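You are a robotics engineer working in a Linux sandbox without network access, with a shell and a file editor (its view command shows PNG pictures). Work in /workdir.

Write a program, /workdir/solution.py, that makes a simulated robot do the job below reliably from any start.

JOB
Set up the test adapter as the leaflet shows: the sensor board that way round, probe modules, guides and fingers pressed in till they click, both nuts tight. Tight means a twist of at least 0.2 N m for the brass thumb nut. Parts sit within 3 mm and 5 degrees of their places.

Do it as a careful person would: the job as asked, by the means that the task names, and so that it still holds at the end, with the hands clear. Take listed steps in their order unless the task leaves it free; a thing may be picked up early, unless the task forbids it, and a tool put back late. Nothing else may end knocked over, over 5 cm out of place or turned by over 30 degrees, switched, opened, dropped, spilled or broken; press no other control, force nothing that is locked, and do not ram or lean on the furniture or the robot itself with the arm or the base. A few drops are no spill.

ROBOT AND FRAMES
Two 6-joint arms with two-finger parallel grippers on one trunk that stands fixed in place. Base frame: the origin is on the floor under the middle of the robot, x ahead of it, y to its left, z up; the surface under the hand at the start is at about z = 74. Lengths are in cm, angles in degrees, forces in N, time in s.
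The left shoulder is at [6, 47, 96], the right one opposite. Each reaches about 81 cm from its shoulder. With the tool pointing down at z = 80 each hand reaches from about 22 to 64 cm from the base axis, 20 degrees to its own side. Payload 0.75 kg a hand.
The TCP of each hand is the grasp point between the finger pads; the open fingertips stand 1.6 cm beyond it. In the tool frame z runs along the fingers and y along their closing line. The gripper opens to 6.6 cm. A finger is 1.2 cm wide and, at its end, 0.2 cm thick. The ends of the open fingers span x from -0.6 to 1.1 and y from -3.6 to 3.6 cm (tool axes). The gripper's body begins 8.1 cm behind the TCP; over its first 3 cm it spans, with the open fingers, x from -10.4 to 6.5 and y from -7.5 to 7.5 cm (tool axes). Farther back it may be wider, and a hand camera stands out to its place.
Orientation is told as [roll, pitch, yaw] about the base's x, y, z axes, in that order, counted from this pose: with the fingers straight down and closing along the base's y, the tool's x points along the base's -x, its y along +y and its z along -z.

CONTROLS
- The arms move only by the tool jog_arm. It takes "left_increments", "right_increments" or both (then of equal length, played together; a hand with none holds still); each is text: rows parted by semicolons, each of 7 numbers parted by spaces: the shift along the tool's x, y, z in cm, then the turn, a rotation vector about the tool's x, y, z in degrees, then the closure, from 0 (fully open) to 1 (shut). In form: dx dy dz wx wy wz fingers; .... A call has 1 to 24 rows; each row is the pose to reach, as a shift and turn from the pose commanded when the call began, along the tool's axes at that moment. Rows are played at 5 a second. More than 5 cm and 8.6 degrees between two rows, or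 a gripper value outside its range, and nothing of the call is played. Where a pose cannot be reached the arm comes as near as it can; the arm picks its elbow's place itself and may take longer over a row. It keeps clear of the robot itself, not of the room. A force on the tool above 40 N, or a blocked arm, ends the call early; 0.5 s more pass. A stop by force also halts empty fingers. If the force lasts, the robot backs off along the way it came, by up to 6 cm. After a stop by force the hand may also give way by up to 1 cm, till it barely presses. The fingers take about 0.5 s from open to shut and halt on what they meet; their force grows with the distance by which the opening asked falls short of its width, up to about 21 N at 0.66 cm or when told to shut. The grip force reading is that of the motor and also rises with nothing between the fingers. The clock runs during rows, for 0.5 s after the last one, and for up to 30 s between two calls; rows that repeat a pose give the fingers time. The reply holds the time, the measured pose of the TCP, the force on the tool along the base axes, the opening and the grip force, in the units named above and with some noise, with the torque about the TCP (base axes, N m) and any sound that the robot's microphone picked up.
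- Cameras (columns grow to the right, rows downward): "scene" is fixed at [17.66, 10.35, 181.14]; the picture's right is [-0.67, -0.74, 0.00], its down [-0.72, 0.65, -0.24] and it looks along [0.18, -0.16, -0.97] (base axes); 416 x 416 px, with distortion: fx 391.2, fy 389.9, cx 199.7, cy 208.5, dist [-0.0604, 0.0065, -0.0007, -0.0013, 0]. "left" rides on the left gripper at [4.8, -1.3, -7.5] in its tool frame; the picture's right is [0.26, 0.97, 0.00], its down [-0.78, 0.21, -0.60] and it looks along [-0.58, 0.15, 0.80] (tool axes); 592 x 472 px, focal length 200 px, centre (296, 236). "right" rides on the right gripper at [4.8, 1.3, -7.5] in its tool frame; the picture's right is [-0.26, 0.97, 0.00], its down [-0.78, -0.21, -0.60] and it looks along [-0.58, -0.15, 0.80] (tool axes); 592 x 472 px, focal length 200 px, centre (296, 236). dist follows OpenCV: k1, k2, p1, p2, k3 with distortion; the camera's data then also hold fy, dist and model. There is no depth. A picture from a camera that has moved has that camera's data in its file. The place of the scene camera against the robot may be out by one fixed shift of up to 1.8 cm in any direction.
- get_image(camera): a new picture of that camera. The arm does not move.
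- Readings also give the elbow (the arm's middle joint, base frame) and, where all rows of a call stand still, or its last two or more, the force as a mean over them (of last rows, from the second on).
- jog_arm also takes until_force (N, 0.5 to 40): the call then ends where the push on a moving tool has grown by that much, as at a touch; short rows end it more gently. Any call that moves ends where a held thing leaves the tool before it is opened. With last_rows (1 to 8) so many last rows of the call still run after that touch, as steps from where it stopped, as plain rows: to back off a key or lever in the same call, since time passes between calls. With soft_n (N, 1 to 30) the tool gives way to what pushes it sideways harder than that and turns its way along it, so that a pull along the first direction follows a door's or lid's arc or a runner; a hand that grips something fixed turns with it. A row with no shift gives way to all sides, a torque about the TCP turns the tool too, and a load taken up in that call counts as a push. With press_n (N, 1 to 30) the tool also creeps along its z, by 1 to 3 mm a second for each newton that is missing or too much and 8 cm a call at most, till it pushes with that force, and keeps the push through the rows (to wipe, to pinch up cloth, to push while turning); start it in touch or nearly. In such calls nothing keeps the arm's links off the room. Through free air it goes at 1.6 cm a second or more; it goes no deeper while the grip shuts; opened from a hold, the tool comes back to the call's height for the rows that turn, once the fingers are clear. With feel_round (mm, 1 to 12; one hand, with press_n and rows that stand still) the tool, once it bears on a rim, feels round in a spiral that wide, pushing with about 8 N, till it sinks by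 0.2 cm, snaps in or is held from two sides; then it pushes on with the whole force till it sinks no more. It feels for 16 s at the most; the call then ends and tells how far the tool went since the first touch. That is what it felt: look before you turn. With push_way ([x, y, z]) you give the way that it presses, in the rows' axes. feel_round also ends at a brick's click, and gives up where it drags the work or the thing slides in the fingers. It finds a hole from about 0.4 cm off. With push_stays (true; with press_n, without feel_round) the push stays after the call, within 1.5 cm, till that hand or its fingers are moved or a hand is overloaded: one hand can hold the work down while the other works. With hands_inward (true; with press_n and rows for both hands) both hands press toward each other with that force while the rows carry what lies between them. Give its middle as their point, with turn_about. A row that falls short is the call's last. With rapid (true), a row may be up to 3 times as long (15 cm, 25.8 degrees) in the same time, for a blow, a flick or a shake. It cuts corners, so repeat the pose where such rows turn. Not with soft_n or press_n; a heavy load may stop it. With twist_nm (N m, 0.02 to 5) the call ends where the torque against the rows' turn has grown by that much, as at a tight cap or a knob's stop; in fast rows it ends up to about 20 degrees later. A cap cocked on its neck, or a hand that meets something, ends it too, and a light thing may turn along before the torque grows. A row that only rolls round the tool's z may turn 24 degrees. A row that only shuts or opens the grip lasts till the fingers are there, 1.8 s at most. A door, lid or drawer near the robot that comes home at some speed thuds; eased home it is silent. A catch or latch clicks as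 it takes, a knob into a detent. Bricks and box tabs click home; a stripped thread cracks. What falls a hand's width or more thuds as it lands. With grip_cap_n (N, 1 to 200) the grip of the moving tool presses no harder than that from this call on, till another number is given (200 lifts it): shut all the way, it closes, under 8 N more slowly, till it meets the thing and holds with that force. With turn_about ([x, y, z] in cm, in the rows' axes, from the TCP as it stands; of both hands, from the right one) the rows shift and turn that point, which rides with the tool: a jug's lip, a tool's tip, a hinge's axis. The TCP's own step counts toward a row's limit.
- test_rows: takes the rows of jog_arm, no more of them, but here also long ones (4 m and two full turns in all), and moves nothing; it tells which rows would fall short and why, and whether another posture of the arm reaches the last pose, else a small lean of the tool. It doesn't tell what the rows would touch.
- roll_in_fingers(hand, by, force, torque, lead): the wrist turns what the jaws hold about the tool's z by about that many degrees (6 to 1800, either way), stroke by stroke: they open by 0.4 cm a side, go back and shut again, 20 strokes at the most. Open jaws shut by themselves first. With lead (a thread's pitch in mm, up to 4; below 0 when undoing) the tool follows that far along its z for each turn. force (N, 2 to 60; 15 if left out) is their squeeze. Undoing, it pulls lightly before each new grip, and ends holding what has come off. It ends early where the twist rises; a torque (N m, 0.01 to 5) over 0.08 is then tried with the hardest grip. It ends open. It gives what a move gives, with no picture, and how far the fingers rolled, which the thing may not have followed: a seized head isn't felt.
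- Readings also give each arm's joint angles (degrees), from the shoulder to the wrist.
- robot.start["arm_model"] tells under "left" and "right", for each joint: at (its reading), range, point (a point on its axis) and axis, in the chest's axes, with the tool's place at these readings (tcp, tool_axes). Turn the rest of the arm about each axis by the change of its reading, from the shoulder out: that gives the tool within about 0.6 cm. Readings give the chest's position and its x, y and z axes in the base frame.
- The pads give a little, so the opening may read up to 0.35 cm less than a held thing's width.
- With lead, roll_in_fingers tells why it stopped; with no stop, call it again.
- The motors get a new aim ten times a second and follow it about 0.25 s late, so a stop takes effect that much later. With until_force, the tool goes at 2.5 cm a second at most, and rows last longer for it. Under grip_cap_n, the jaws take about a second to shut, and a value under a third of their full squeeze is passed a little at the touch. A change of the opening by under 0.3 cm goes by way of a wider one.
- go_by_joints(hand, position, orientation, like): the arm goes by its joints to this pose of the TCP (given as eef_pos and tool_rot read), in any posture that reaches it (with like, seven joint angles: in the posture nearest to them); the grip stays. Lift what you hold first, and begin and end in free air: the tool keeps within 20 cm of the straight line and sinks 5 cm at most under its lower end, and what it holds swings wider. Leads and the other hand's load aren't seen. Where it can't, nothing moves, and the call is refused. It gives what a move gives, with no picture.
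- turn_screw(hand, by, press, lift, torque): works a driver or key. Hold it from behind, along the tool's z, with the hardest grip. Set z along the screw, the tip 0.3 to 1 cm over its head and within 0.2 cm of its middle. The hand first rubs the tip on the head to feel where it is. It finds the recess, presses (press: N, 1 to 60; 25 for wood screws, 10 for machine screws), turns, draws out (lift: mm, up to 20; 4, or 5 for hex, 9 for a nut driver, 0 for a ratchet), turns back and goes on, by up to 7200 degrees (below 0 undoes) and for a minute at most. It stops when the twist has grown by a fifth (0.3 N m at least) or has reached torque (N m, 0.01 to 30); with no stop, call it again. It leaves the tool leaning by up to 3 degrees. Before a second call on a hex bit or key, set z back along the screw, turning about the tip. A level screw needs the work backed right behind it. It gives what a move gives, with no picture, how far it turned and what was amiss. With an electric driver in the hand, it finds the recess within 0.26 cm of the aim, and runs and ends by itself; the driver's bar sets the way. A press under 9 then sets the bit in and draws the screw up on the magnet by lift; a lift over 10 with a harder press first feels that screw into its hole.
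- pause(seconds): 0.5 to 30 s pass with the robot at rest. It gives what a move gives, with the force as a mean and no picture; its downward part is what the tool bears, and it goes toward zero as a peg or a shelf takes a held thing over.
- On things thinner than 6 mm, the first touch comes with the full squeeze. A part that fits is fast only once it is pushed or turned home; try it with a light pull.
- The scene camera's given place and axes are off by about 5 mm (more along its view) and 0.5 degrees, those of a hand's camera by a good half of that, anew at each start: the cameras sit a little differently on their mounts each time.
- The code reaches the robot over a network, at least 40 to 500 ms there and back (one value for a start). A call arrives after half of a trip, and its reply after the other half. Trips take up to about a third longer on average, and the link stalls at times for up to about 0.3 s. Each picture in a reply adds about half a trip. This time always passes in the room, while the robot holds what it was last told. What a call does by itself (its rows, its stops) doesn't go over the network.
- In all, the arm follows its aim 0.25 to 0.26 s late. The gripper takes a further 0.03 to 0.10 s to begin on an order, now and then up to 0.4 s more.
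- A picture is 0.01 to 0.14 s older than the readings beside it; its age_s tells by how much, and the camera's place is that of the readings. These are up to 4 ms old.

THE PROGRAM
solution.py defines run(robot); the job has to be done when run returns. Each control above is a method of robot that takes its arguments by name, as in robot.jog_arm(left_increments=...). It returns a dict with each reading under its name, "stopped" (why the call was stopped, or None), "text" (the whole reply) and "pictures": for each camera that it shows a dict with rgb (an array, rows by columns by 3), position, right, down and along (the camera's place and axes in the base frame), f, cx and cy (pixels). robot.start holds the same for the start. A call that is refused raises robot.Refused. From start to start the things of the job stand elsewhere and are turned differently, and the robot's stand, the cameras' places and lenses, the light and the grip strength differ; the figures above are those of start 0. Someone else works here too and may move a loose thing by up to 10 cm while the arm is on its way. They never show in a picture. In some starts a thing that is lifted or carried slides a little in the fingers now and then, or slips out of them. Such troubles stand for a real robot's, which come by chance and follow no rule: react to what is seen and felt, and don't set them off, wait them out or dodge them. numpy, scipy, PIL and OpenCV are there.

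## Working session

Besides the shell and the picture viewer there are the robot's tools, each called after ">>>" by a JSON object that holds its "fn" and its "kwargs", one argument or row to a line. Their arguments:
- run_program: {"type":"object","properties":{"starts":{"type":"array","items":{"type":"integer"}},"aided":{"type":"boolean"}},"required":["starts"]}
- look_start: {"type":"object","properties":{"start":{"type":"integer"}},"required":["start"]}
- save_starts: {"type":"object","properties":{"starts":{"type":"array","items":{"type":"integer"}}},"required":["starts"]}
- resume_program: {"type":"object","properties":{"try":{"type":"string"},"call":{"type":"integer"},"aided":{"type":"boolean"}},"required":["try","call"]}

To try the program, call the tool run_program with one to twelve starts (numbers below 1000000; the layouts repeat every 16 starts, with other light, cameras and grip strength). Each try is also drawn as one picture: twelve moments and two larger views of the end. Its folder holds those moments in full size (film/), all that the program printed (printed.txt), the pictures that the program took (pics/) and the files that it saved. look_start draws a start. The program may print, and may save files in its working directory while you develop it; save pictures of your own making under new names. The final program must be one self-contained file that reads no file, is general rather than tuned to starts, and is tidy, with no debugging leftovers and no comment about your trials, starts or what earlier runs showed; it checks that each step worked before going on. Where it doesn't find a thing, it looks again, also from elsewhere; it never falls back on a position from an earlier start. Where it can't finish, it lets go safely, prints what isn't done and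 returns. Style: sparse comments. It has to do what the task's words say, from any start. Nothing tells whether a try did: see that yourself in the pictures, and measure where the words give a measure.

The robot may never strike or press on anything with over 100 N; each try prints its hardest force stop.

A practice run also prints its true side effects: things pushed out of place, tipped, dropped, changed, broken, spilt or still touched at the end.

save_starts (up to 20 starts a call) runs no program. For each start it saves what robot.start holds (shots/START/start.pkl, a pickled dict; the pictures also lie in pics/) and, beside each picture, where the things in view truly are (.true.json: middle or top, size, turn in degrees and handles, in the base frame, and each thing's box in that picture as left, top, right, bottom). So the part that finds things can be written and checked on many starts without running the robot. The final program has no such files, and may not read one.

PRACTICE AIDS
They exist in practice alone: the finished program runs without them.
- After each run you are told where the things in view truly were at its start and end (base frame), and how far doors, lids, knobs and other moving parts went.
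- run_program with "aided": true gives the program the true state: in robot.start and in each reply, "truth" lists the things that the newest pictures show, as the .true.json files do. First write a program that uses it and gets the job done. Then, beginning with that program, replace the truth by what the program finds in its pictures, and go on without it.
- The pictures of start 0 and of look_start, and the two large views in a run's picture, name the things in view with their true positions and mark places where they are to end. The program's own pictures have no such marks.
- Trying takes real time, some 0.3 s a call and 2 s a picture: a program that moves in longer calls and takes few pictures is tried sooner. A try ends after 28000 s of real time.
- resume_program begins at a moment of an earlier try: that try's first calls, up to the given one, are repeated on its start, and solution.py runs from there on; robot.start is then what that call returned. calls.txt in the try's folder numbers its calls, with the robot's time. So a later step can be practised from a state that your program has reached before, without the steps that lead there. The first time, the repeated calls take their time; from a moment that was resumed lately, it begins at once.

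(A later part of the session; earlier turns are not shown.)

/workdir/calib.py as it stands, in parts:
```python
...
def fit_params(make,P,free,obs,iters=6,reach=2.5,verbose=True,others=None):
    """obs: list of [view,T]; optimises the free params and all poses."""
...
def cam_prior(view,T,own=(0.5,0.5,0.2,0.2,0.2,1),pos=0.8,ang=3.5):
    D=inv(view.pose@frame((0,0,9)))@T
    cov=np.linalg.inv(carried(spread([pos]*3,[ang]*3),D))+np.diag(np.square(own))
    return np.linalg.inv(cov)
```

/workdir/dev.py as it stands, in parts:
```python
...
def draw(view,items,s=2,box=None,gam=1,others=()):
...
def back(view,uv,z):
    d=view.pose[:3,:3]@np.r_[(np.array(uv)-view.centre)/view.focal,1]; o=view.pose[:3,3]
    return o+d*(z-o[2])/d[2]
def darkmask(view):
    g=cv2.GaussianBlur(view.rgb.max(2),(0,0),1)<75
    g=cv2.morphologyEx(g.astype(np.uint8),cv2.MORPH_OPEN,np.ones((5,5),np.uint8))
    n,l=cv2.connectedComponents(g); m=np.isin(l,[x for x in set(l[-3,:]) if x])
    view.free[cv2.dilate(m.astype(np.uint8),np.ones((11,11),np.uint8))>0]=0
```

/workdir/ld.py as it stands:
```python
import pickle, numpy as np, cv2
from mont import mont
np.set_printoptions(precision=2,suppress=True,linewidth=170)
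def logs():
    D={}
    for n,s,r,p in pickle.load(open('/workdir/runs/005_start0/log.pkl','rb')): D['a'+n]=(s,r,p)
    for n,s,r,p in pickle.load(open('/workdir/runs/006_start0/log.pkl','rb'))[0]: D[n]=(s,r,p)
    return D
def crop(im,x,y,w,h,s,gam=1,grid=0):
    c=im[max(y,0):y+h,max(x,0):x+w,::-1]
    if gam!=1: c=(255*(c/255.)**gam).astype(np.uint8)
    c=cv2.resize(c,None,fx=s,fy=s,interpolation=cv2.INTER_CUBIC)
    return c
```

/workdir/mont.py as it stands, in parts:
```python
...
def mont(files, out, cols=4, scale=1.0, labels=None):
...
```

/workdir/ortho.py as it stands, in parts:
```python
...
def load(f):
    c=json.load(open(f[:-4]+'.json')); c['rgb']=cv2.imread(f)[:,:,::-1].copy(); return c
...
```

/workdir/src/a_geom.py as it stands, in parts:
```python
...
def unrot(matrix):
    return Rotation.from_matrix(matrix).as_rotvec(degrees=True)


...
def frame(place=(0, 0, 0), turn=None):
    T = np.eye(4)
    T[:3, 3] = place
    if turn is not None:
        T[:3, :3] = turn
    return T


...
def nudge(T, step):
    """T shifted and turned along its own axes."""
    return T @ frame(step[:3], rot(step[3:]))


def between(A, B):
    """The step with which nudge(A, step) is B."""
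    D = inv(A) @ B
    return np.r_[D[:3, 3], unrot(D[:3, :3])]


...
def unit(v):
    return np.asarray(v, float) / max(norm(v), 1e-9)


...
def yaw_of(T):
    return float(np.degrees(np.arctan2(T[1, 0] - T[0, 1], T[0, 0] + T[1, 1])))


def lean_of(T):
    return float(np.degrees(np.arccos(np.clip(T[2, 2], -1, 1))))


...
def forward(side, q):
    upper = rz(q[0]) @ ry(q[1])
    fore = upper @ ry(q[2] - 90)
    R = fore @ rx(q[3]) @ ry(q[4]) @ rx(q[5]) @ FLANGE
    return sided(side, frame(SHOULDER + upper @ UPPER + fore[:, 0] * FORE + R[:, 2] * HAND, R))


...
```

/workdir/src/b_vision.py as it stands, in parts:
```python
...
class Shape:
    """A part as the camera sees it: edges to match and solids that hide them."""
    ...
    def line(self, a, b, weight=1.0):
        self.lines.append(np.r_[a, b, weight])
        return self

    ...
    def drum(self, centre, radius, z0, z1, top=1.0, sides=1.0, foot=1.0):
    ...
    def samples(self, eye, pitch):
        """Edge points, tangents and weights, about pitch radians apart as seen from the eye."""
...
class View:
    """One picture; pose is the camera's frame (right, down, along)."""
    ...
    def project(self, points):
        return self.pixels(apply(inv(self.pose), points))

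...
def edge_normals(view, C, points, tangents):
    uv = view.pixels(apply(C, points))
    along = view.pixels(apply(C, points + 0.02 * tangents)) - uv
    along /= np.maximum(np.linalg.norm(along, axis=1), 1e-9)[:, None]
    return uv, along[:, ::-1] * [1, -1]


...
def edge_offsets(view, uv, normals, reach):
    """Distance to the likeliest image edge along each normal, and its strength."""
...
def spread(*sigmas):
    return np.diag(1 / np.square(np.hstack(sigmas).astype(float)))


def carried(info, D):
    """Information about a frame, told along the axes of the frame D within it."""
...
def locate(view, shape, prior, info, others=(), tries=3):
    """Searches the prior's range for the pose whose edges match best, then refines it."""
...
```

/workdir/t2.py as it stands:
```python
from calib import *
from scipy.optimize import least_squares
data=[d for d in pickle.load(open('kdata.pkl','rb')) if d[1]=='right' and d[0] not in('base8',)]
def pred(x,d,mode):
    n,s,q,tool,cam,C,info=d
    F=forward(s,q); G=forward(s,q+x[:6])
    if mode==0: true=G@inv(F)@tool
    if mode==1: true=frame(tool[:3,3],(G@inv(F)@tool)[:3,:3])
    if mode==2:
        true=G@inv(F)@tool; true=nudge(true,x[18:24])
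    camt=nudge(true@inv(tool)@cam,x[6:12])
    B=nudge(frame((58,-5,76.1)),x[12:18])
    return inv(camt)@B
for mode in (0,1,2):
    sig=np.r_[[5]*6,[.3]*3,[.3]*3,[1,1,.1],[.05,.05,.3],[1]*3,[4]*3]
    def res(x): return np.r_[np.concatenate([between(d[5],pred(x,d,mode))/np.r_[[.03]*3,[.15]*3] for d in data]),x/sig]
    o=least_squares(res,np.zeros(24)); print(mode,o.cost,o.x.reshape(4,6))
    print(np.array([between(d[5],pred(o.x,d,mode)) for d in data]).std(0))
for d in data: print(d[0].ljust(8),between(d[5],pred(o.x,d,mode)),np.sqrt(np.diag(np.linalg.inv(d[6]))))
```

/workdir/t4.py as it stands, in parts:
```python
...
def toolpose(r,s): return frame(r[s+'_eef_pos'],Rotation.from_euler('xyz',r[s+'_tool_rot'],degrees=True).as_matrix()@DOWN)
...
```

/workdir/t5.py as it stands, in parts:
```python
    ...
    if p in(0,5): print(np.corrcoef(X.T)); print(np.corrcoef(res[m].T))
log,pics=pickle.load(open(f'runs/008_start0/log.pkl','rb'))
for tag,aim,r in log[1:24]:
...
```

```bash
cd /workdir && cat > t6.py <<'E'
from t4 import *
log,pics=pickle.load(open(f'runs/009_start0/log.pkl','rb'))
R={}
for tag,aim,r in log[2:]:
    s='right'; T=toolpose(r,s); A=forward(s,aim[s]); R.setdefault(tag,[]).append(np.r_[T[:3,3]-A[:3,3],unrot(T[:3,:3]@A[:3,:3].T),r['t']])
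for k,v in R.items():
    v=np.array(v); print(k,'dt %.2f'%np.diff(v[:,6]).mean(),'\n x',v[:,0],'\n y',v[:,1],'\n z',v[:,2],'\n rz',v[:,5])
E
python3 t6.py
```

```text
pre dt nan 
 x [-0.25] 
 y [-0.52] 
 z [-1.04] 
 rz [-0.31]
zero dt 0.76 
 x [-0.28 -0.27 -0.26 -0.26 -0.25 -0.25 -0.24 -0.23 -0.23 -0.23] 
 y [-0.45 -0.44 -0.43 -0.42 -0.41 -0.4  -0.38 -0.37 -0.36 -0.36] 
 z [-1.05 -1.04 -1.03 -1.03 -1.03 -1.02 -1.01 -1.01 -1.01 -1.01] 
 rz [-0.24 -0.24 -0.24 -0.34 -0.27 -0.27 -0.27 -0.27 -0.27 -0.27]
0.004 dt 0.76 
 x [-0.22 -0.22 -0.22 -0.22 -0.23 -0.22 -0.22 -0.22 -0.22 -0.22] 
 y [-0.35 -0.35 -0.35 -0.35 -0.35 -0.35 -0.35 -0.35 -0.35 -0.35] 
 z [-1.01 -1.01 -1.01 -1.01 -1.02 -1.02 -1.02 -1.02 -1.03 -1.03] 
 rz [-0.27 -0.27 -0.27 -0.27 -0.2  -0.2  -0.2  -0.2  -0.2  -0.2 ]
0.03 dt 0.76 
 x [-0.22 -0.22 -0.19 -0.18 -0.15 -0.15 -0.17 -0.21 -0.2  -0.22] 
 y [-0.37 -0.4  -0.37 -0.39 -0.39 -0.41 -0.44 -0.39 -0.41 -0.37] 
 z [-1.03 -1.04 -1.   -1.   -1.04 -1.04 -1.03 -1.   -1.   -1.07] 
 rz [-0.2  -0.2  -0.23 -0.23 -0.23 -0.23 -0.23 -0.33 -0.33 -0.23]
0.1 dt 0.74 
 x [-0.22 -0.21 -0.26 -0.17 -0.25 -0.15 -0.17 -0.19 -0.26 -0.22] 
 y [-0.45 -0.53 -0.52 -0.53 -0.49 -0.48 -0.48 -0.39 -0.42 -0.41] 
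 z [-1.06 -1.12 -1.08 -1.   -1.09 -0.98 -1.03 -1.11 -1.07 -1.07] 
 rz [-0.23 -0.23 -0.2  -0.33 -0.2  -0.26 -0.23 -0.3  -0.2  -0.33]
0.1rep dt 1.36 
 x [-0.21 -0.27 -0.25 -0.25 -0.25 -0.15 -0.15 -0.17 -0.15 -0.16] 
 y [-0.49 -0.41 -0.41 -0.46 -0.48 -0.48 -0.56 -0.43 -0.48 -0.39] 
 z [-1.06 -1.13 -1.09 -1.04 -1.09 -1.03 -1.02 -1.07 -1.02 -1.  ] 
 rz [-0.26 -0.23 -0.33 -0.36 -0.33 -0.33 -0.43 -0.33 -0.33 -0.23]
0.1slow dt 1.56 
 x [-0.18 -0.17 -0.16 -0.18 -0.19 -0.18 -0.19 -0.19 -0.17 -0.16] 
 y [-0.45 -0.39 -0.47 -0.51 -0.42 -0.43 -0.39 -0.41 -0.4  -0.48] 
 z [-1.01 -1.04 -1.05 -1.04 -1.01 -1.   -1.04 -1.07 -1.03 -1.02] 
 rz [-0.23 -0.3  -0.23 -0.23 -0.23 -0.23 -0.23 -0.3  -0.23 -0.33]
0.5 dt 0.76 
 x [-0.2  -0.12 -0.15 -0.26 -0.2  -0.18 -0.2  -0.12 -0.14 -0.09] 
 y [-0.42 -0.49 -0.44 -0.43 -0.45 -0.4  -0.42 -0.49 -0.45 -0.5 ] 
 z [-1.16 -1.18 -1.23 -1.11 -1.15 -1.07 -1.15 -1.12 -1.23 -1.22] 
 rz [-0.3  -0.23 -0.3  -0.2  -0.27 -0.3  -0.3  -0.3  -0.27 -0.27]/workdir/t6.py:7: RuntimeWarning: Mean of empty slice.
  v=np.array(v); print(k,'dt %.2f'%np.diff(v[:,6]).mean(),'\n x',v[:,0],'\n y',v[:,1],'\n z',v[:,2],'\n rz',v[:,5])
numpy/_core/_methods.py:144: RuntimeWarning: invalid value encountered in scalar divide
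  ret = ret.dtype.type(ret / rcount)
```

```bash
cd /workdir
python3 - <<'E'
from dev import *
log,pics=pickle.load(open('runs/008_start0/log.pkl','rb'))
P=[p for p in pics if p[1]=='right']
def gridc(im,x,y,w,h,s,gam=0.45,step=20):
    c=crop(im,x,y,w,h,s,gam)
    for u in range((x//step+1)*step,x+w,step):
        for v in range((y//step+1)*step,y+h,step): cv2.circle(c,(int((u-x+.5)*s),int((v-y+.5)*s)),1,(0,0,255),-1)
        cv2.putText(c,str(u),(int((u-x)*s)-10,c.shape[0]-4),0,0.35,(0,255,255),1)
    for v in range((y//step+1)*step,y+h,step): cv2.putText(c,str(v),(0,int((v-y)*s)+4),0,0.35,(0,255,255),1)
    return c
mont([gridc(P[k][3]['rgb'],0,150,592,322,2.6,step=40) for k in (0,4)],'v/a.png',1,1)
E
python3 t2.py | head -12
```

```text
0 79.50976687106419 [[-0.35 -0.09 -0.15  2.06 -2.48  4.51]
 [-0.16 -0.01  0.44 -0.02 -0.11 -0.01]
 [ 1.23  1.15 -0.07  0.08 -0.03 -0.01]
 [ 0.    0.    0.    0.    0.    0.  ]]
[0.06 0.04 0.04 0.11 0.12 0.15]
1 802.6323559596444 [[-0.64  0.5   0.53  2.23 -3.8   4.5 ]
 [-0.18  0.03  0.04 -0.42 -0.07 -0.  ]
 [ 0.65  0.43 -0.07  0.15  0.08  0.21]
 [ 0.    0.    0.    0.    0.    0.  ]]
[0.14 0.1  0.23 0.26 0.41 0.27]
2 77.14439197374114 [[-0.36 -0.09 -0.15  2.06 -2.48  0.34]
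 [-0.    0.02  0.03 -0.01 -0.02  0.01]
```

View /workdir/v/a.png

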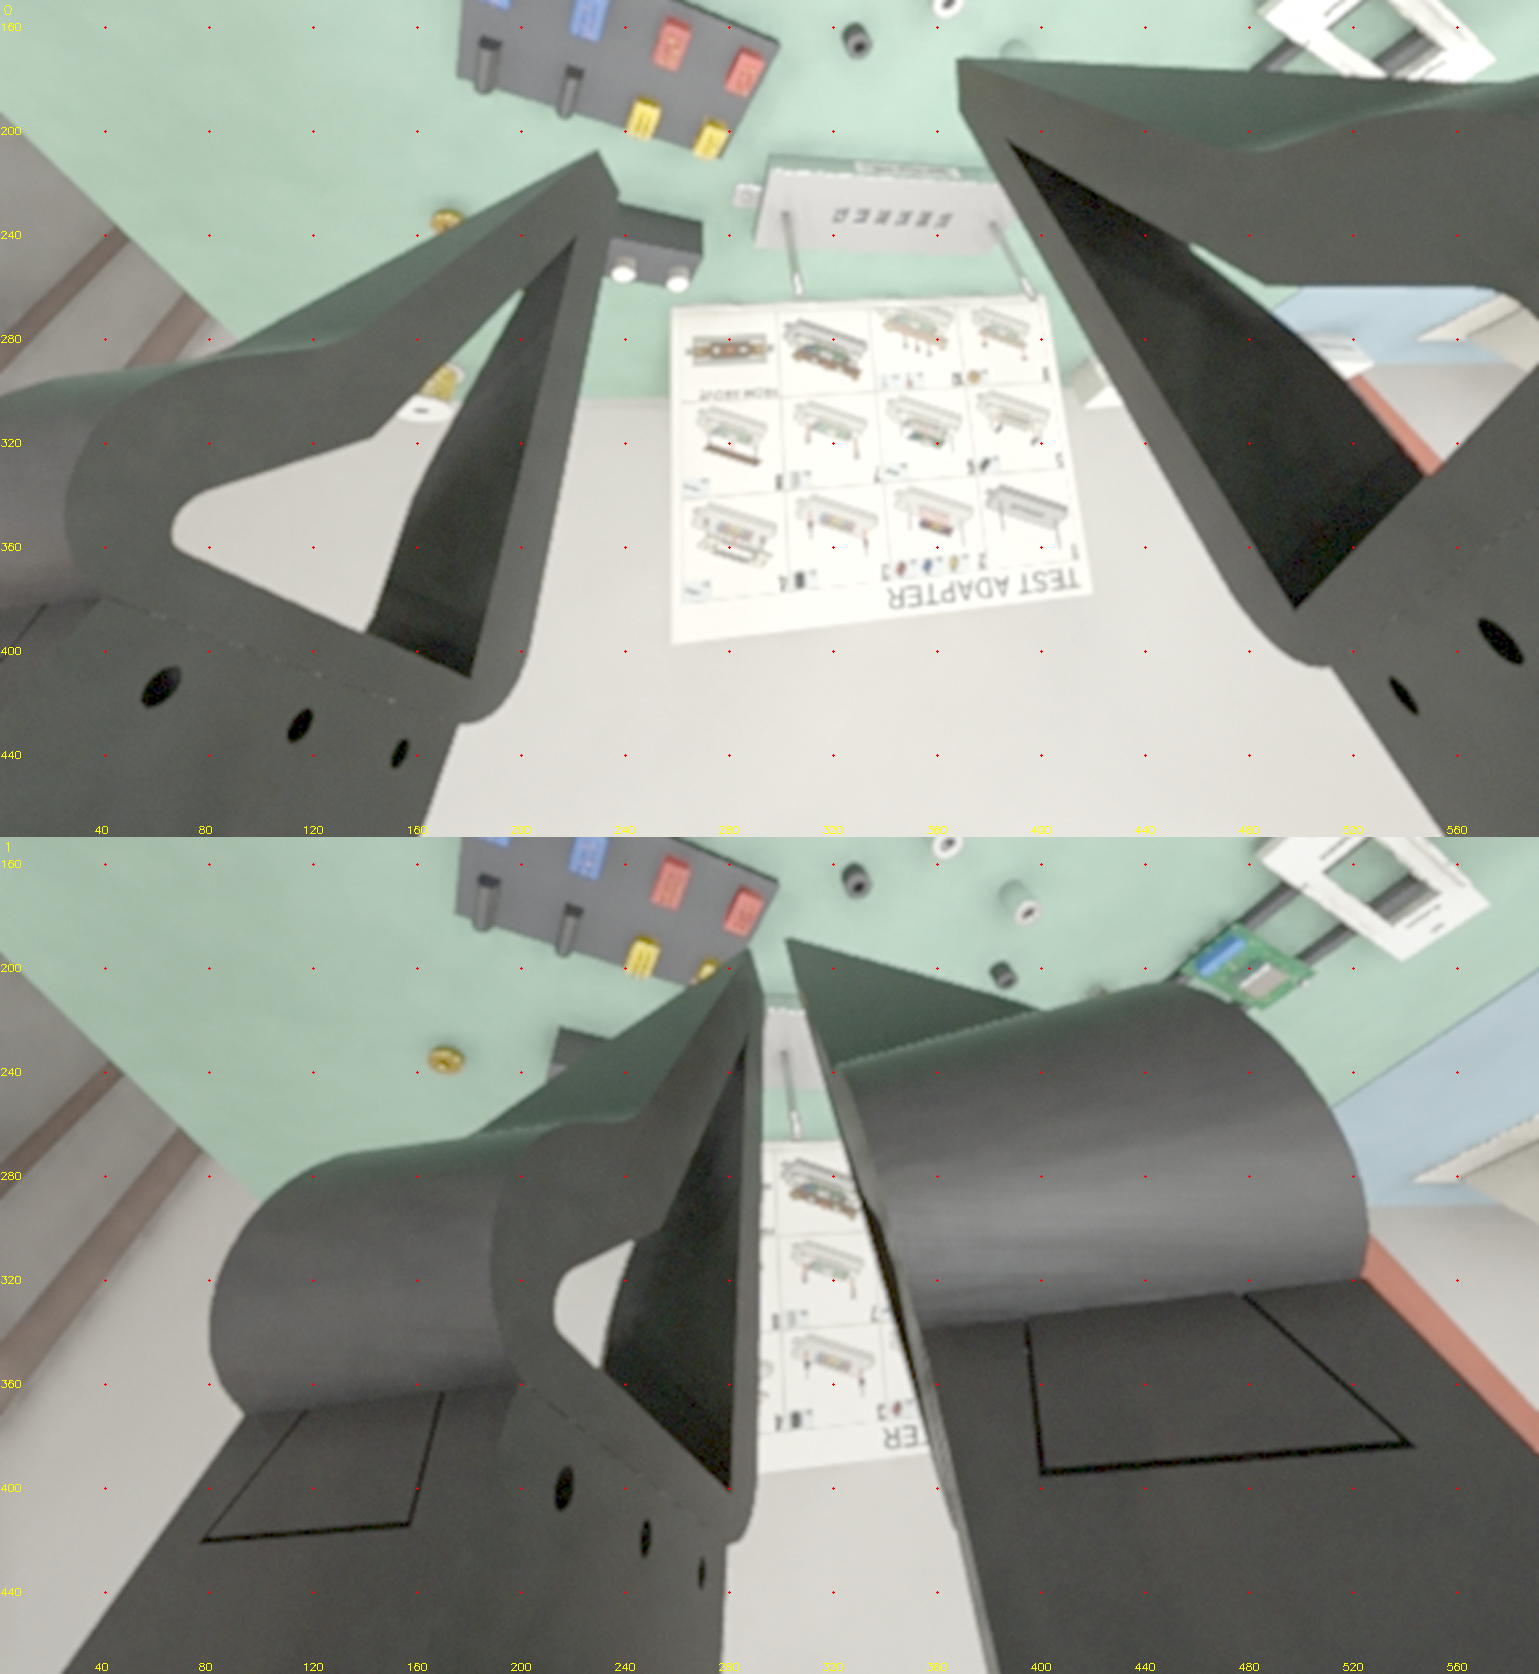

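```bash
cd /workdir && cat > t7.py <<'E'
from t4 import *
from scipy.optimize import least_squares
log,pics=pickle.load(open('runs/008_start0/log.pkl','rb'))
P=[p for p in pics if p[1]=='right']
v=View(P[0][3]); M=inv(toolpose(P[0][2],'right'))@v.pose; print(M, v.focal,v.centre)
for p in pics[:4]: print(p[1],(inv(toolpose(p[2],p[1]))@View(p[3]).pose)[:3].ravel().round(3).tolist())
pts={'tip+':[(-1,6.61,229.5,208),(1,6.61,367.6,172.2),(-1,.59,287.6,192.6),(1,.59,301.8,188.3)],
'tip-':[(-1,6.61,237.6,223.7),(1,6.61,368.7,191),(-1,.59,293.3,211)],
'apex':[(-1,6.61,221.4,240.7),(1,6.61,388,203.7),(-1,.59,286.8,224.5)],
'wcorner':[(-1,6.61,180.7,409.9),(1,6.61,498,383.3),(-1,.59,280.7,400.7)],
'kink':[(-1,6.61,142.6,317.2),(1,6.61,486.8,259.1),(-1,.59,254.1,300.3)],
'okink':[(-1,6.61,125.3,282.2),(1,6.61,482.2,208),(-1,.59,244.5,256.8)],
'bulge':[(-1,6.61,25,345),(-1,.59,189,325)],
'low':[(-1,6.61,201.4,403.3),(-1,.59,290.5,395)],
'neck':[(-1,6.61,176,428),(1,6.61,512,406),(-1,.59,279,421)],
'neck2':[(-1,6.61,40,379),(-1,.59,201,361)]}
for off in ([0,0,0,0,0,0],[-.16,-.01,.44,0,-.1,0]):
  v.pose=nudge(M,np.array(off,float))
  for k,o in pts.items():
    f=lambda x: np.concatenate([v.project(np.array([x[0],x[3]+s*(w/2+x[1]),x[2]]))-(a,b) for s,w,a,b in o]+[[x[3]*.01]])
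    r=least_squares(f,np.zeros(4)); print(k,'x %.2f d %.2f z %.2f ymid %.2f'%tuple(r.x),'res %.1f'%np.abs(r.fun).max())
E
python3 t7.py
```

```text
[[-0.26 -0.78 -0.58  4.84]
 [ 0.97 -0.2  -0.15  1.3 ]
 [ 0.   -0.6   0.8  -7.45]
 [ 0.    0.    0.    1.  ]] [200.4 200.4] [295.5 235.5]
left [0.258, -0.775, -0.577, 4.839, 0.966, 0.207, 0.155, -1.292, -0.001, -0.597, 0.802, -7.451]
right [-0.255, -0.775, -0.578, 4.843, 0.967, -0.204, -0.153, 1.298, 0.001, -0.598, 0.802, -7.452]
left [0.257, -0.775, -0.577, 4.835, 0.966, 0.206, 0.154, -1.279, -0.001, -0.597, 0.802, -7.451]
right [-0.254, -0.776, -0.577, 4.855, 0.967, -0.203, -0.152, 1.296, 0.001, -0.597, 0.802, -7.475]
tip+ x 1.04 d 0.06 z 1.36 ymid 0.25 res 1.1
tip- x 0.08 d 0.05 z 1.32 ymid 0.26 res 1.5
apex x 0.43 d 0.23 z -0.51 ymid 0.28 res 1.0
wcorner x -1.51 d 0.76 z -5.82 ymid 0.27 res 0.6
kink x 1.29 d 0.61 z -4.63 ymid 0.27 res 1.4
okink x 2.33 d 0.46 z -4.33 ymid 0.27 res 1.1
bulge x 2.65 d 0.54 z -5.93 ymid 0.01 res 2.9
low x -2.36 d 0.47 z -5.48 ymid 0.00 res 0.4
neck x -1.69 d 0.83 z -6.18 ymid 0.26 res 0.2
neck2 x 2.12 d 0.54 z -6.21 ymid 0.00 res 0.9
tip+ x 0.84 d 0.06 z 1.72 ymid 0.01 res 1.1
tip- x -0.12 d 0.05 z 1.67 ymid 0.02 res 1.5
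apex x 0.23 d 0.22 z -0.16 ymid 0.05 res 1.0
wcorner x -1.71 d 0.75 z -5.46 ymid 0.04 res 0.8
kink x 1.10 d 0.60 z -4.28 ymid 0.04 res 1.4
okink x 2.13 d 0.45 z -3.98 ymid 0.04 res 1.1
bulge x 2.46 d 0.75 z -5.58 ymid -0.00 res 2.9
low x -2.56 d 0.70 z -5.13 ymid 0.01 res 0.4
neck x -1.89 d 0.83 z -5.82 ymid 0.03 res 0.3
neck2 x 1.93 d 0.76 z -5.86 ymid 0.00 res 0.8
```

```bash
cd /workdir && cat >> t7.py <<'E'
print('---')
def online(x):
    out=[]
    for s,w,a,b in [(1,.59,398,216),(1,6.61,560,181),(-1,6.61,88,283),(-1,.59,180,265)]:
        p=v.project(np.array([[0.84+x[0]*k,s*(w/2+0.2+x[1]*k),1.7-k] for k in (0,3)])); d=unit(p[1]-p[0]); e=np.array([a,b])-p[0]; out.append(d[0]*e[1]-d[1]*e[0])
    return out
r=least_squares(online,[.2,.4]); print(r.x,r.fun)
BLADE=[(-0.15,0.04,1.68),(0.85,0.04,1.68),(-0.15,0.22,1.68),(0.85,0.22,1.68),(2.15,0.45,-4.0),(2.15,0.22+5.7*r.x[1],-4.0),(-2.55,0.68,-5.1),(-2.3,0.75,-5.7),(-2.0,3.0,-5.5)]
BULGE=[(x,d,z) for x,z in [(2.15,-4.1),(2.5,-4.9),(2.55,-5.4),(2.3,-5.8),(1.93,-5.9),(0,-5.9)] for d in (0.6,2.3)]
FOOT=[(x,d,z) for x in (-1.9,1.93) for d in (0.8,2.3) for z in (-5.8,-7.4)]
ims=[]
for k in (0,2,4):
    im=crop(P[k][3]['rgb'],0,0,592,472,1,0.5).copy(); w=P[k][2]['right_width']
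    for s in (-1,1):
        for part in (BLADE,BULGE,FOOT):
            uv=v.project((np.array(part)+[0,w/2,0])*[1,s,1]); cv2.polylines(im,[cv2.convexHull(np.rint(uv).astype(np.int32))],True,(0,0,255),1)
    ims.append(im)
mont(ims,'v/a.png',3,1)
E
python3 t7.py | tail -1
```

```text
[0.2  0.43] [ 0.06 -1.43 -0.88 -1.01]
```

View /workdir/v/a.png

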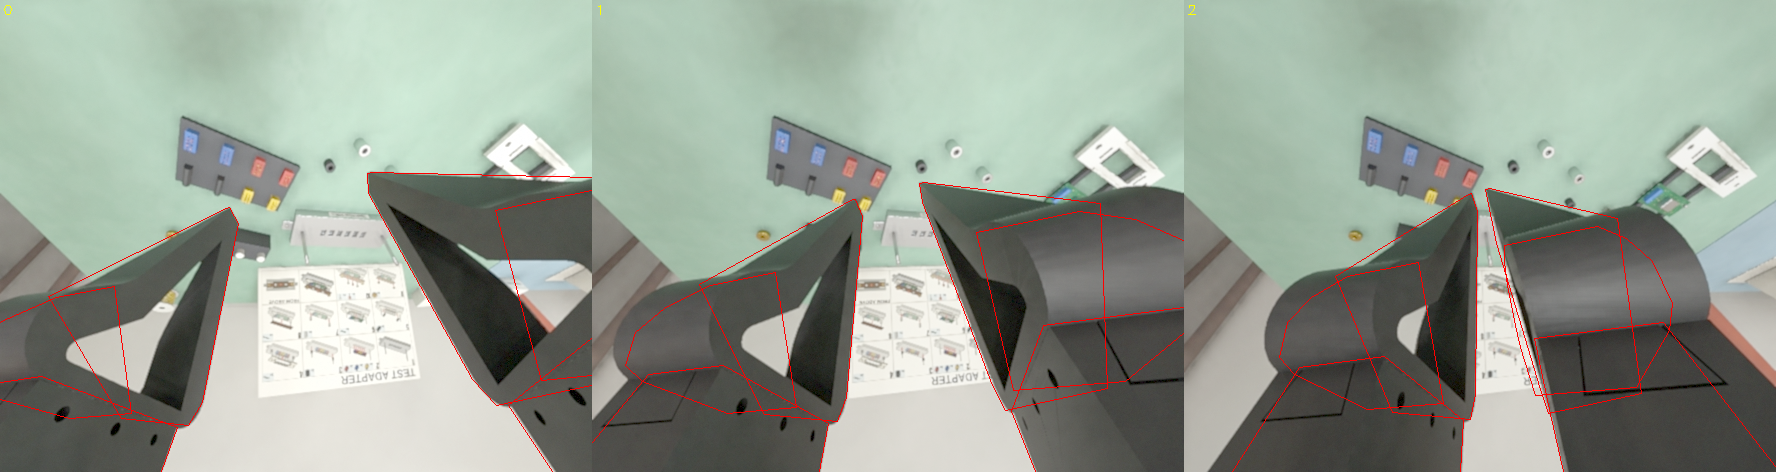

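```bash
cd /workdir
cat >> calib.py <<'E'
def toolpose(r,s): return frame(r[s+'_eef_pos'],Rotation.from_euler('xyz',r[s+'_tool_rot'],degrees=True).as_matrix()@DOWN)
def view0(D,n):
    """start 0 view with corrected pose (right arm only)"""
    s,r,p=D[n]; v=View(p); darkmask(v)
    if s=='right':
        q=np.delete(r[s+'_joint angles'],2); v.pose=frame((-1.23+0.9,-1.15+0.9,0.07))@nudge(forward(s,q+[-.35,-.09,-.15,2.06,-2.48,4.51])@inv(forward(s,q))@v.pose,np.array([-.16,-.01,.44,0,-.1,0]))
    return v
E
cat > t8.py <<'E'
from calib import *
D=logs()
def module(P): 
    return Shape().box((0,0),(P['ml'],P['mw']),0,P['mh'],foot=0.7)
def guide(P):
    s=Shape().box((0,0),(P['gl'],P['gw']),0,P['gh'],top=0.5,sides=0.5,foot=0.5)
    return s
def tray(P):
    s=Shape().box((0,0),(P['w'],P['l']),-P['h'],0,foot=0.6)
    for k in range(8):
        s.add(module(P) if k<6 else guide(P),((k//4-.5)*P['px'],(1.5-k%4)*P['py'],0),1 if k<6 else 0)
    return s
P=dict(w=10,l=18.5,h=1.5,ml=2.6,mw=1.5,mh=1.2,px=5.8,py=4.8,gl=3.2,gw=1.2,gh=1.2)
obs=[]
for n in ['tray1','tray2','tray3','tray4','tray5','fing0','atray1','atray2','atray3','atray4']:
    v=view0(D,n); T=frame((46.77,-26.55,75.5),rz(-17))
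    f=locate(v,tray(P),T,cam_prior(v,T,pos=.3,ang=1)); obs.append([v,f.pose,n]); print(n,'%.2f'%f.share,between(T,f.pose))
P=fit_params(tray,P,['w','l','h','ml','mw','mh'],obs,8,7)
P=fit_params(tray,P,['w','l','h','ml','mw','mh','px'],obs,8,2.5)
for v,T,n in obs: print(n,T[:3,3],yaw_of(T),lean_of(T))
def block(P):
    s=Shape().box((0,0),(P['w'],P['l']),-P['h'],0,foot=0.6)
    for k in (-1,0,1): s.drum((0,k*P['p']),P['r'],0,P['z'],foot=.5)
    return s
ims=[draw(v,[(tray(P),T)],1,gam=.7) for v,T,n in obs[1:4]]
v=view0(D,'fing0'); a,b=back(v,(282,242),79.3),back(v,(343,243),79.3); print(a,b)
v=view0(D,'fing1'); a,b,c=back(v,(346,160),79.3),back(v,(426,145),79.3),back(v,(266,175),79.3); print(a,b,c)
T=frame((a[0],a[1],78),rz(np.degrees(np.arctan2(*(b-c)[1::-1]))-90))
P=dict(w=4.4,l=11,h=4,p=3.6,r=.7,z=1.3); obs=[]
for n in ['tray1','tray2','fing0','fing1','nut1','afing1','anut1','tray5']:
    v=view0(D,n); f=locate(v,block(P),T,cam_prior(v,T,pos=.3,ang=1)); obs.append([v,f.pose,n]); print(n,'%.2f'%f.share,between(T,f.pose))
P=fit_params(block,P,['w','l','h','p','r','z'],obs,8,9)
P=fit_params(block,P,['w','l','h','p','r','z'],obs,8,2.5)
for v,T,n in obs: print(n,T[:3,3],yaw_of(T),lean_of(T))
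ims+=[draw(v,[(block(P),T)],1,gam=.7) for v,T,n in [obs[0],obs[3],obs[5]]]
mont(ims,'v/a.png',3,1)
E
python3 t8.py
```

```text
tray1 0.60 [ 0.52 -0.13 -0.18 -0.51 -0.34  0.26]
tray2 0.69 [ 0.45  0.2  -0.09 -0.03 -0.74  0.46]
tray3 0.62 [ 0.67 -0.12 -0.3  -0.25 -0.67  0.36]
tray4 0.59 [ 0.62  0.11 -0.2   0.58 -0.38  0.74]
tray5 0.57 [ 0.58  0.58 -0.35  0.14 -0.03 -0.35]
fing0 0.76 [-0.3   0.21 -0.73  0.19 -1.41  0.33]
atray1 0.77 [ 0.4   0.22 -0.34  0.38 -0.65  0.29]
atray2 0.65 [ 0.55  0.08 -0.21  0.13 -0.51  0.51]
atray3 0.65 [ 0.6   0.11 -0.16  0.31 -0.42  0.65]
atray4 0.53 [ 2.4   2.11  0.22  0.99 -1.34 -0.48]
{'w': '10.059~0.021', 'l': '18.003~0.030', 'h': '0.519~0.108', 'ml': '2.583~0.012', 'mw': '1.484~0.009', 'mh': '1.433~0.031'}
{'w': '10.163~0.029', 'l': '18.151~0.040', 'h': '0.033~0.027', 'ml': '2.608~0.014', 'mw': '1.513~0.011', 'mh': '1.603~0.041', 'px': '5.838~0.019'}
tray1 [ 47.35 -26.48  74.9 ] -16.66269609052939 0.39878509445154836
tray2 [ 47.27 -26.49  75.  ] -16.544752784855618 0.5181561462833102
tray3 [ 47.1  -26.75  74.98] -13.368269782249847 2.0365873356253736
tray4 [ 47.41 -26.62  74.89] -16.1214273033935 0.6602556410219884
tray5 [ 47.57 -26.08  74.75] -17.386956944173438 1.1865369975079318
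fing0 [ 47.24 -26.54  75.12] -17.978259275393764 4.757791944120656
atray1 [ 47.6  -26.29  75.48] -16.94543523377539 1.3661637613761142
atray2 [ 47.34 -26.53  75.08] -16.261173431589192 0.25650689110454045
atray3 [ 47.41 -26.44  75.32] -16.746978792710195 1.0872108882557938
atray4 [ 49.9  -25.23  76.8 ] -16.507669406509624 3.649886175513215
[ 63.41 -26.38  79.3 ] [ 62.15 -30.71  79.3 ]
[ 63.41 -26.37  79.3 ] [ 64.51 -21.9   79.3 ] [ 62.32 -30.78  79.3 ]
tray1 0.74 [-1.19 -0.47  1.45  0.68 -1.96 -0.88]
tray2 0.00 [0. 0. 0. 0. 0. 0.]
fing0 0.00 [0. 0. 0. 0. 0. 0.]
fing1 0.33 [ 0.17 -0.03 -0.06 -0.09  0.01 -0.13]
nut1 0.63 [ 0.38 -0.39  0.27  0.21 -0.21 -1.19]
afing1 0.52 [-1.51 -1.05  0.27 -0.89  1.94 -0.32]
anut1 0.53 [ 1.85  0.36  0.12  0.27 -1.12 -0.74]
tray5 0.00 [0. 0. 0. 0. 0. 0.]
{'w': '4.665~0.716', 'l': '11.355~1.745', 'h': '4.038~0.623', 'p': '4.246~0.653', 'r': '0.745~0.115', 'z': '1.269~0.196'}
{'w': '4.660~0.717', 'l': '11.340~1.743', 'h': '4.046~0.623', 'p': '4.249~0.653', 'r': '0.746~0.115', 'z': '1.275~0.197'}
tray1 [ 62.59 -26.52  79.04] -15.216757708129828 1.1715818803356652
tray2 [ 63.41 -26.37  78.  ] -13.84477270348002 0.0
fing0 [ 63.41 -26.37  78.  ] -13.84477270348002 0.0
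fing1 [ 65.09 -25.86  76.23] -17.16869440367527 3.5816095309123352
nut1 [ 63.09 -27.    78.64] -14.969637511645233 0.2977001372292194
afing1 [ 61.65 -26.81  79.14] -14.279031089755158 2.415886971033237
anut1 [ 64.47 -26.79  81.47] -14.731860491738455 3.464016246635306
tray5 [ 63.41 -26.37  78.  ] -13.84477270348002 0.0
```

View /workdir/v/a.png

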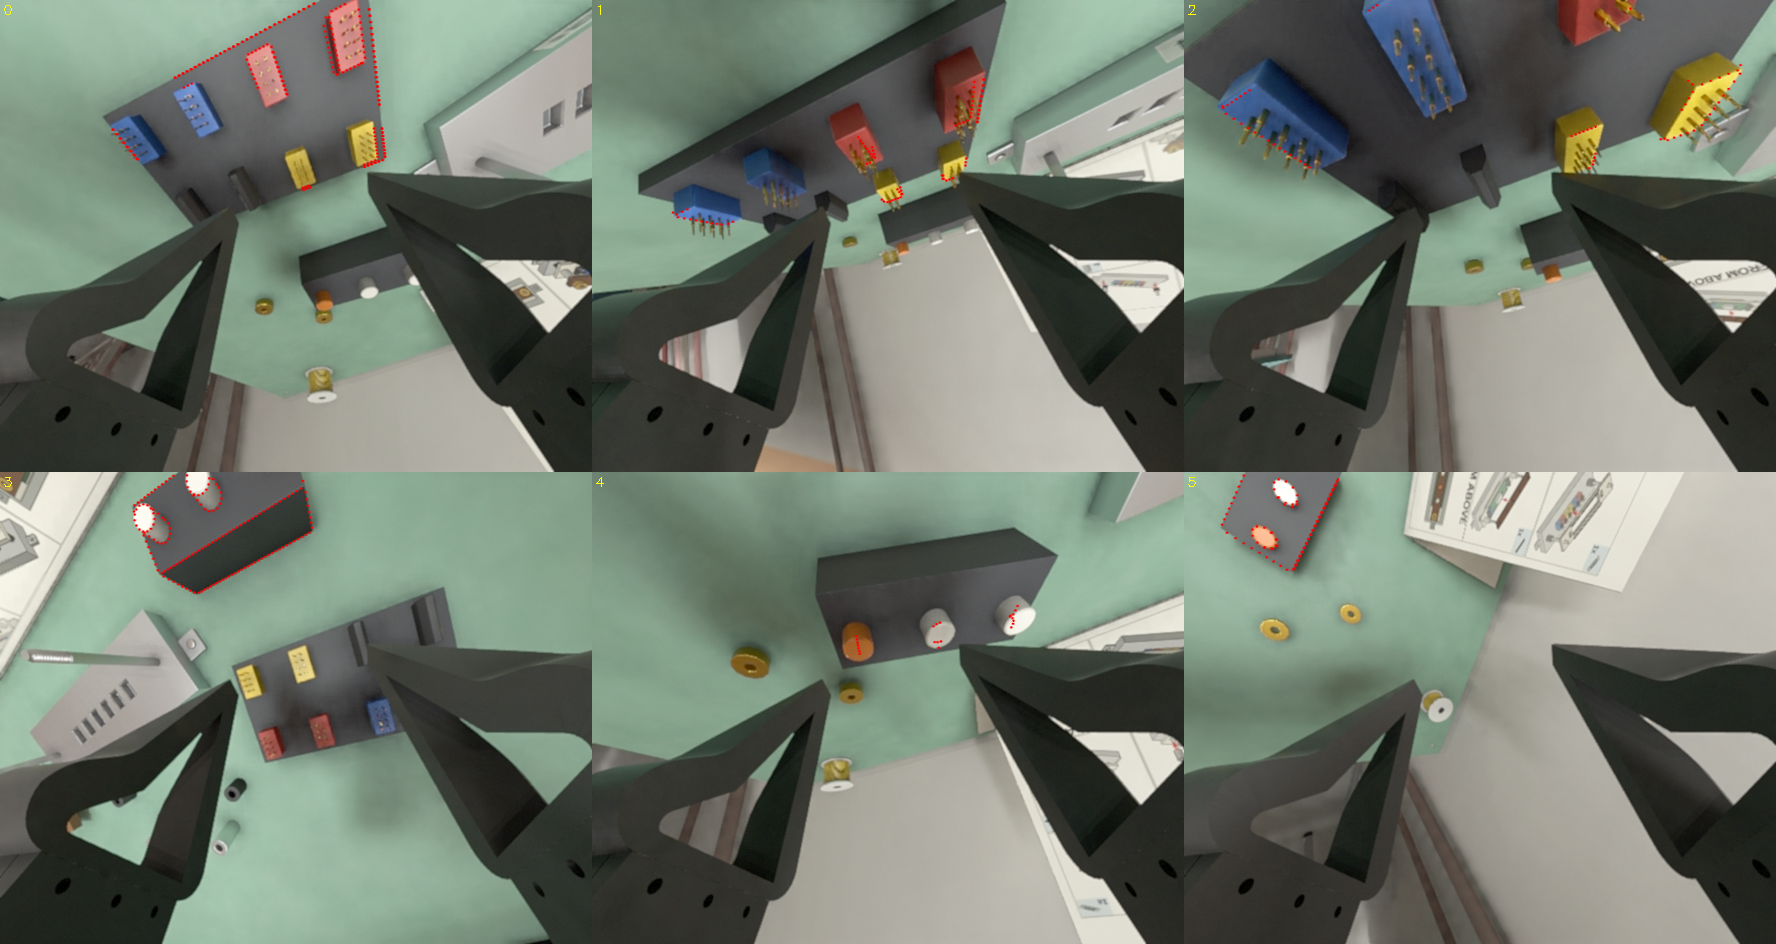

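```bash
cd /workdir && cat > t9.py <<'E'
from calib import *
from scipy.optimize import least_squares
log,pics=pickle.load(open('runs/008_start0/log.pkl','rb'))
def fshape(p,w):
    s=Shape()
    for g in (-1,1):
        f=lambda x,d,z:(x,g*(w/2+d),z)
        s.line(f(p[0],p[1],p[2]),f(p[0]+.22*3.5,p[1]+p[3]*3.5,p[2]-3.5))
        s.line(f(p[4],p[5],p[2]),f(p[4]-p[6]*6,p[5]+p[7]*6,p[2]-6))
        s.line(f(p[0],.05,p[2]),f(p[4],.05,p[2]),2)
    return s
p=np.array([.85,.2,1.68,.43,-.13,.05,.36,.095])
V=[]
for tag,s,r,pic in pics:
    if s=='right' and r['right_width']>2.9:
        v=View(pic); v.pose=nudge(inv(toolpose(r,s))@v.pose,np.array([-.16,-.01,.44,0,-.1,0])); V.append((v,r['right_width']))
for it in range(4):
    A=[];b=[]
    for v,w in V:
        C=inv(v.pose); eye=v.pose[:3,3]; P0,t,wt=fshape(p,w).samples(eye,.015); uv,n=edge_normals(v,C,P0,t); off,st=edge_offsets(v,uv,n,3)
        K=np.array([((v.project(fshape(p+1e-6*e,w).samples(eye,.015)[0])-uv)*n).sum(1)/1e-6 for e in np.eye(8)]).T
        W=st/(1+off**2); A.append(K*W[:,None]); b.append(off*W)
    A=np.vstack(A+[np.eye(8)*5]); b=np.r_[np.concatenate(b),np.zeros(8)]; p=p+np.linalg.lstsq(A,b,rcond=None)[0]; print(p.round(3),np.sqrt((b**2).mean()))
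out=[]
for st in range(16):
    S=pickle.load(open(f'shots/{st}/start.pkl','rb'))
    for s in ('left','right'):
        v=View(S['pictures'][s]); M=inv(toolpose(S,s))@v.pose; v.pose=np.eye(4); T=inv(M)
        info=carried(spread([.3]*3,[.25]*3),T)
        f=locate(v,fshape(p,S[s+'_width']),T,info); out.append(between(M,inv(f.pose)))
        if st<5: print(st,s,'%.2f'%f.share,out[-1],np.sqrt(np.diag(np.linalg.inv(f.info))))
print(np.mean(out,0),np.std(out,0))
E
python3 t9.py
```

```text
[ 0.78  0.4   1.72  0.4  -0.2   0.08  0.37  0.1 ] 0.36824786035505674
[ 0.74  0.5   1.72  0.4  -0.22  0.08  0.37  0.1 ] 0.2889157220510474
[ 0.72  0.55  1.72  0.4  -0.23  0.09  0.36  0.1 ] 0.2765687193858463
[ 0.71  0.57  1.72  0.4  -0.23  0.09  0.36  0.1 ] 0.272708859351682
0 left 0.96 [ 0.   -0.1  -0.07 -0.06  0.02  0.23] [0.01 0.01 0.03 0.17 0.2  0.15]
0 right 0.96 [-0.18 -0.01  0.42 -0.06 -0.07  0.09] [0.01 0.01 0.03 0.16 0.19 0.14]
1 left 0.93 [-0.11  0.13 -0.12 -0.18  0.11  0.23] [0.01 0.01 0.03 0.18 0.21 0.16]
1 right 0.96 [ 0.09 -0.02 -0.11 -0.09  0.1  -0.18] [0.01 0.01 0.03 0.17 0.2  0.16]
2 left 0.95 [ 0.19 -0.08  0.16 -0.09  0.13  0.07] [0.01 0.01 0.03 0.17 0.2  0.15]
2 right 0.96 [ 0.25  0.02  0.52 -0.2   0.06 -0.19] [0.01 0.01 0.03 0.16 0.2  0.14]
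3 left 0.98 [-0.15 -0.13 -0.25  0.02 -0.04  0.22] [0.01 0.01 0.03 0.17 0.2  0.15]
3 right 0.98 [-0.21  0.18  0.25  0.03 -0.14  0.04] [0.01 0.01 0.03 0.16 0.2  0.14]
4 left 0.96 [ 0.05 -0.18  0.13 -0.06 -0.01 -0.12] [0.01 0.01 0.03 0.16 0.2  0.16]
4 right 0.98 [-0.05 -0.3  -0.41  0.02  0.08 -0.07] [0.01 0.01 0.03 0.17 0.21 0.16]
[ 0.04 -0.07  0.02 -0.04  0.03  0.  ] [0.2  0.13 0.35 0.06 0.07 0.16]
```

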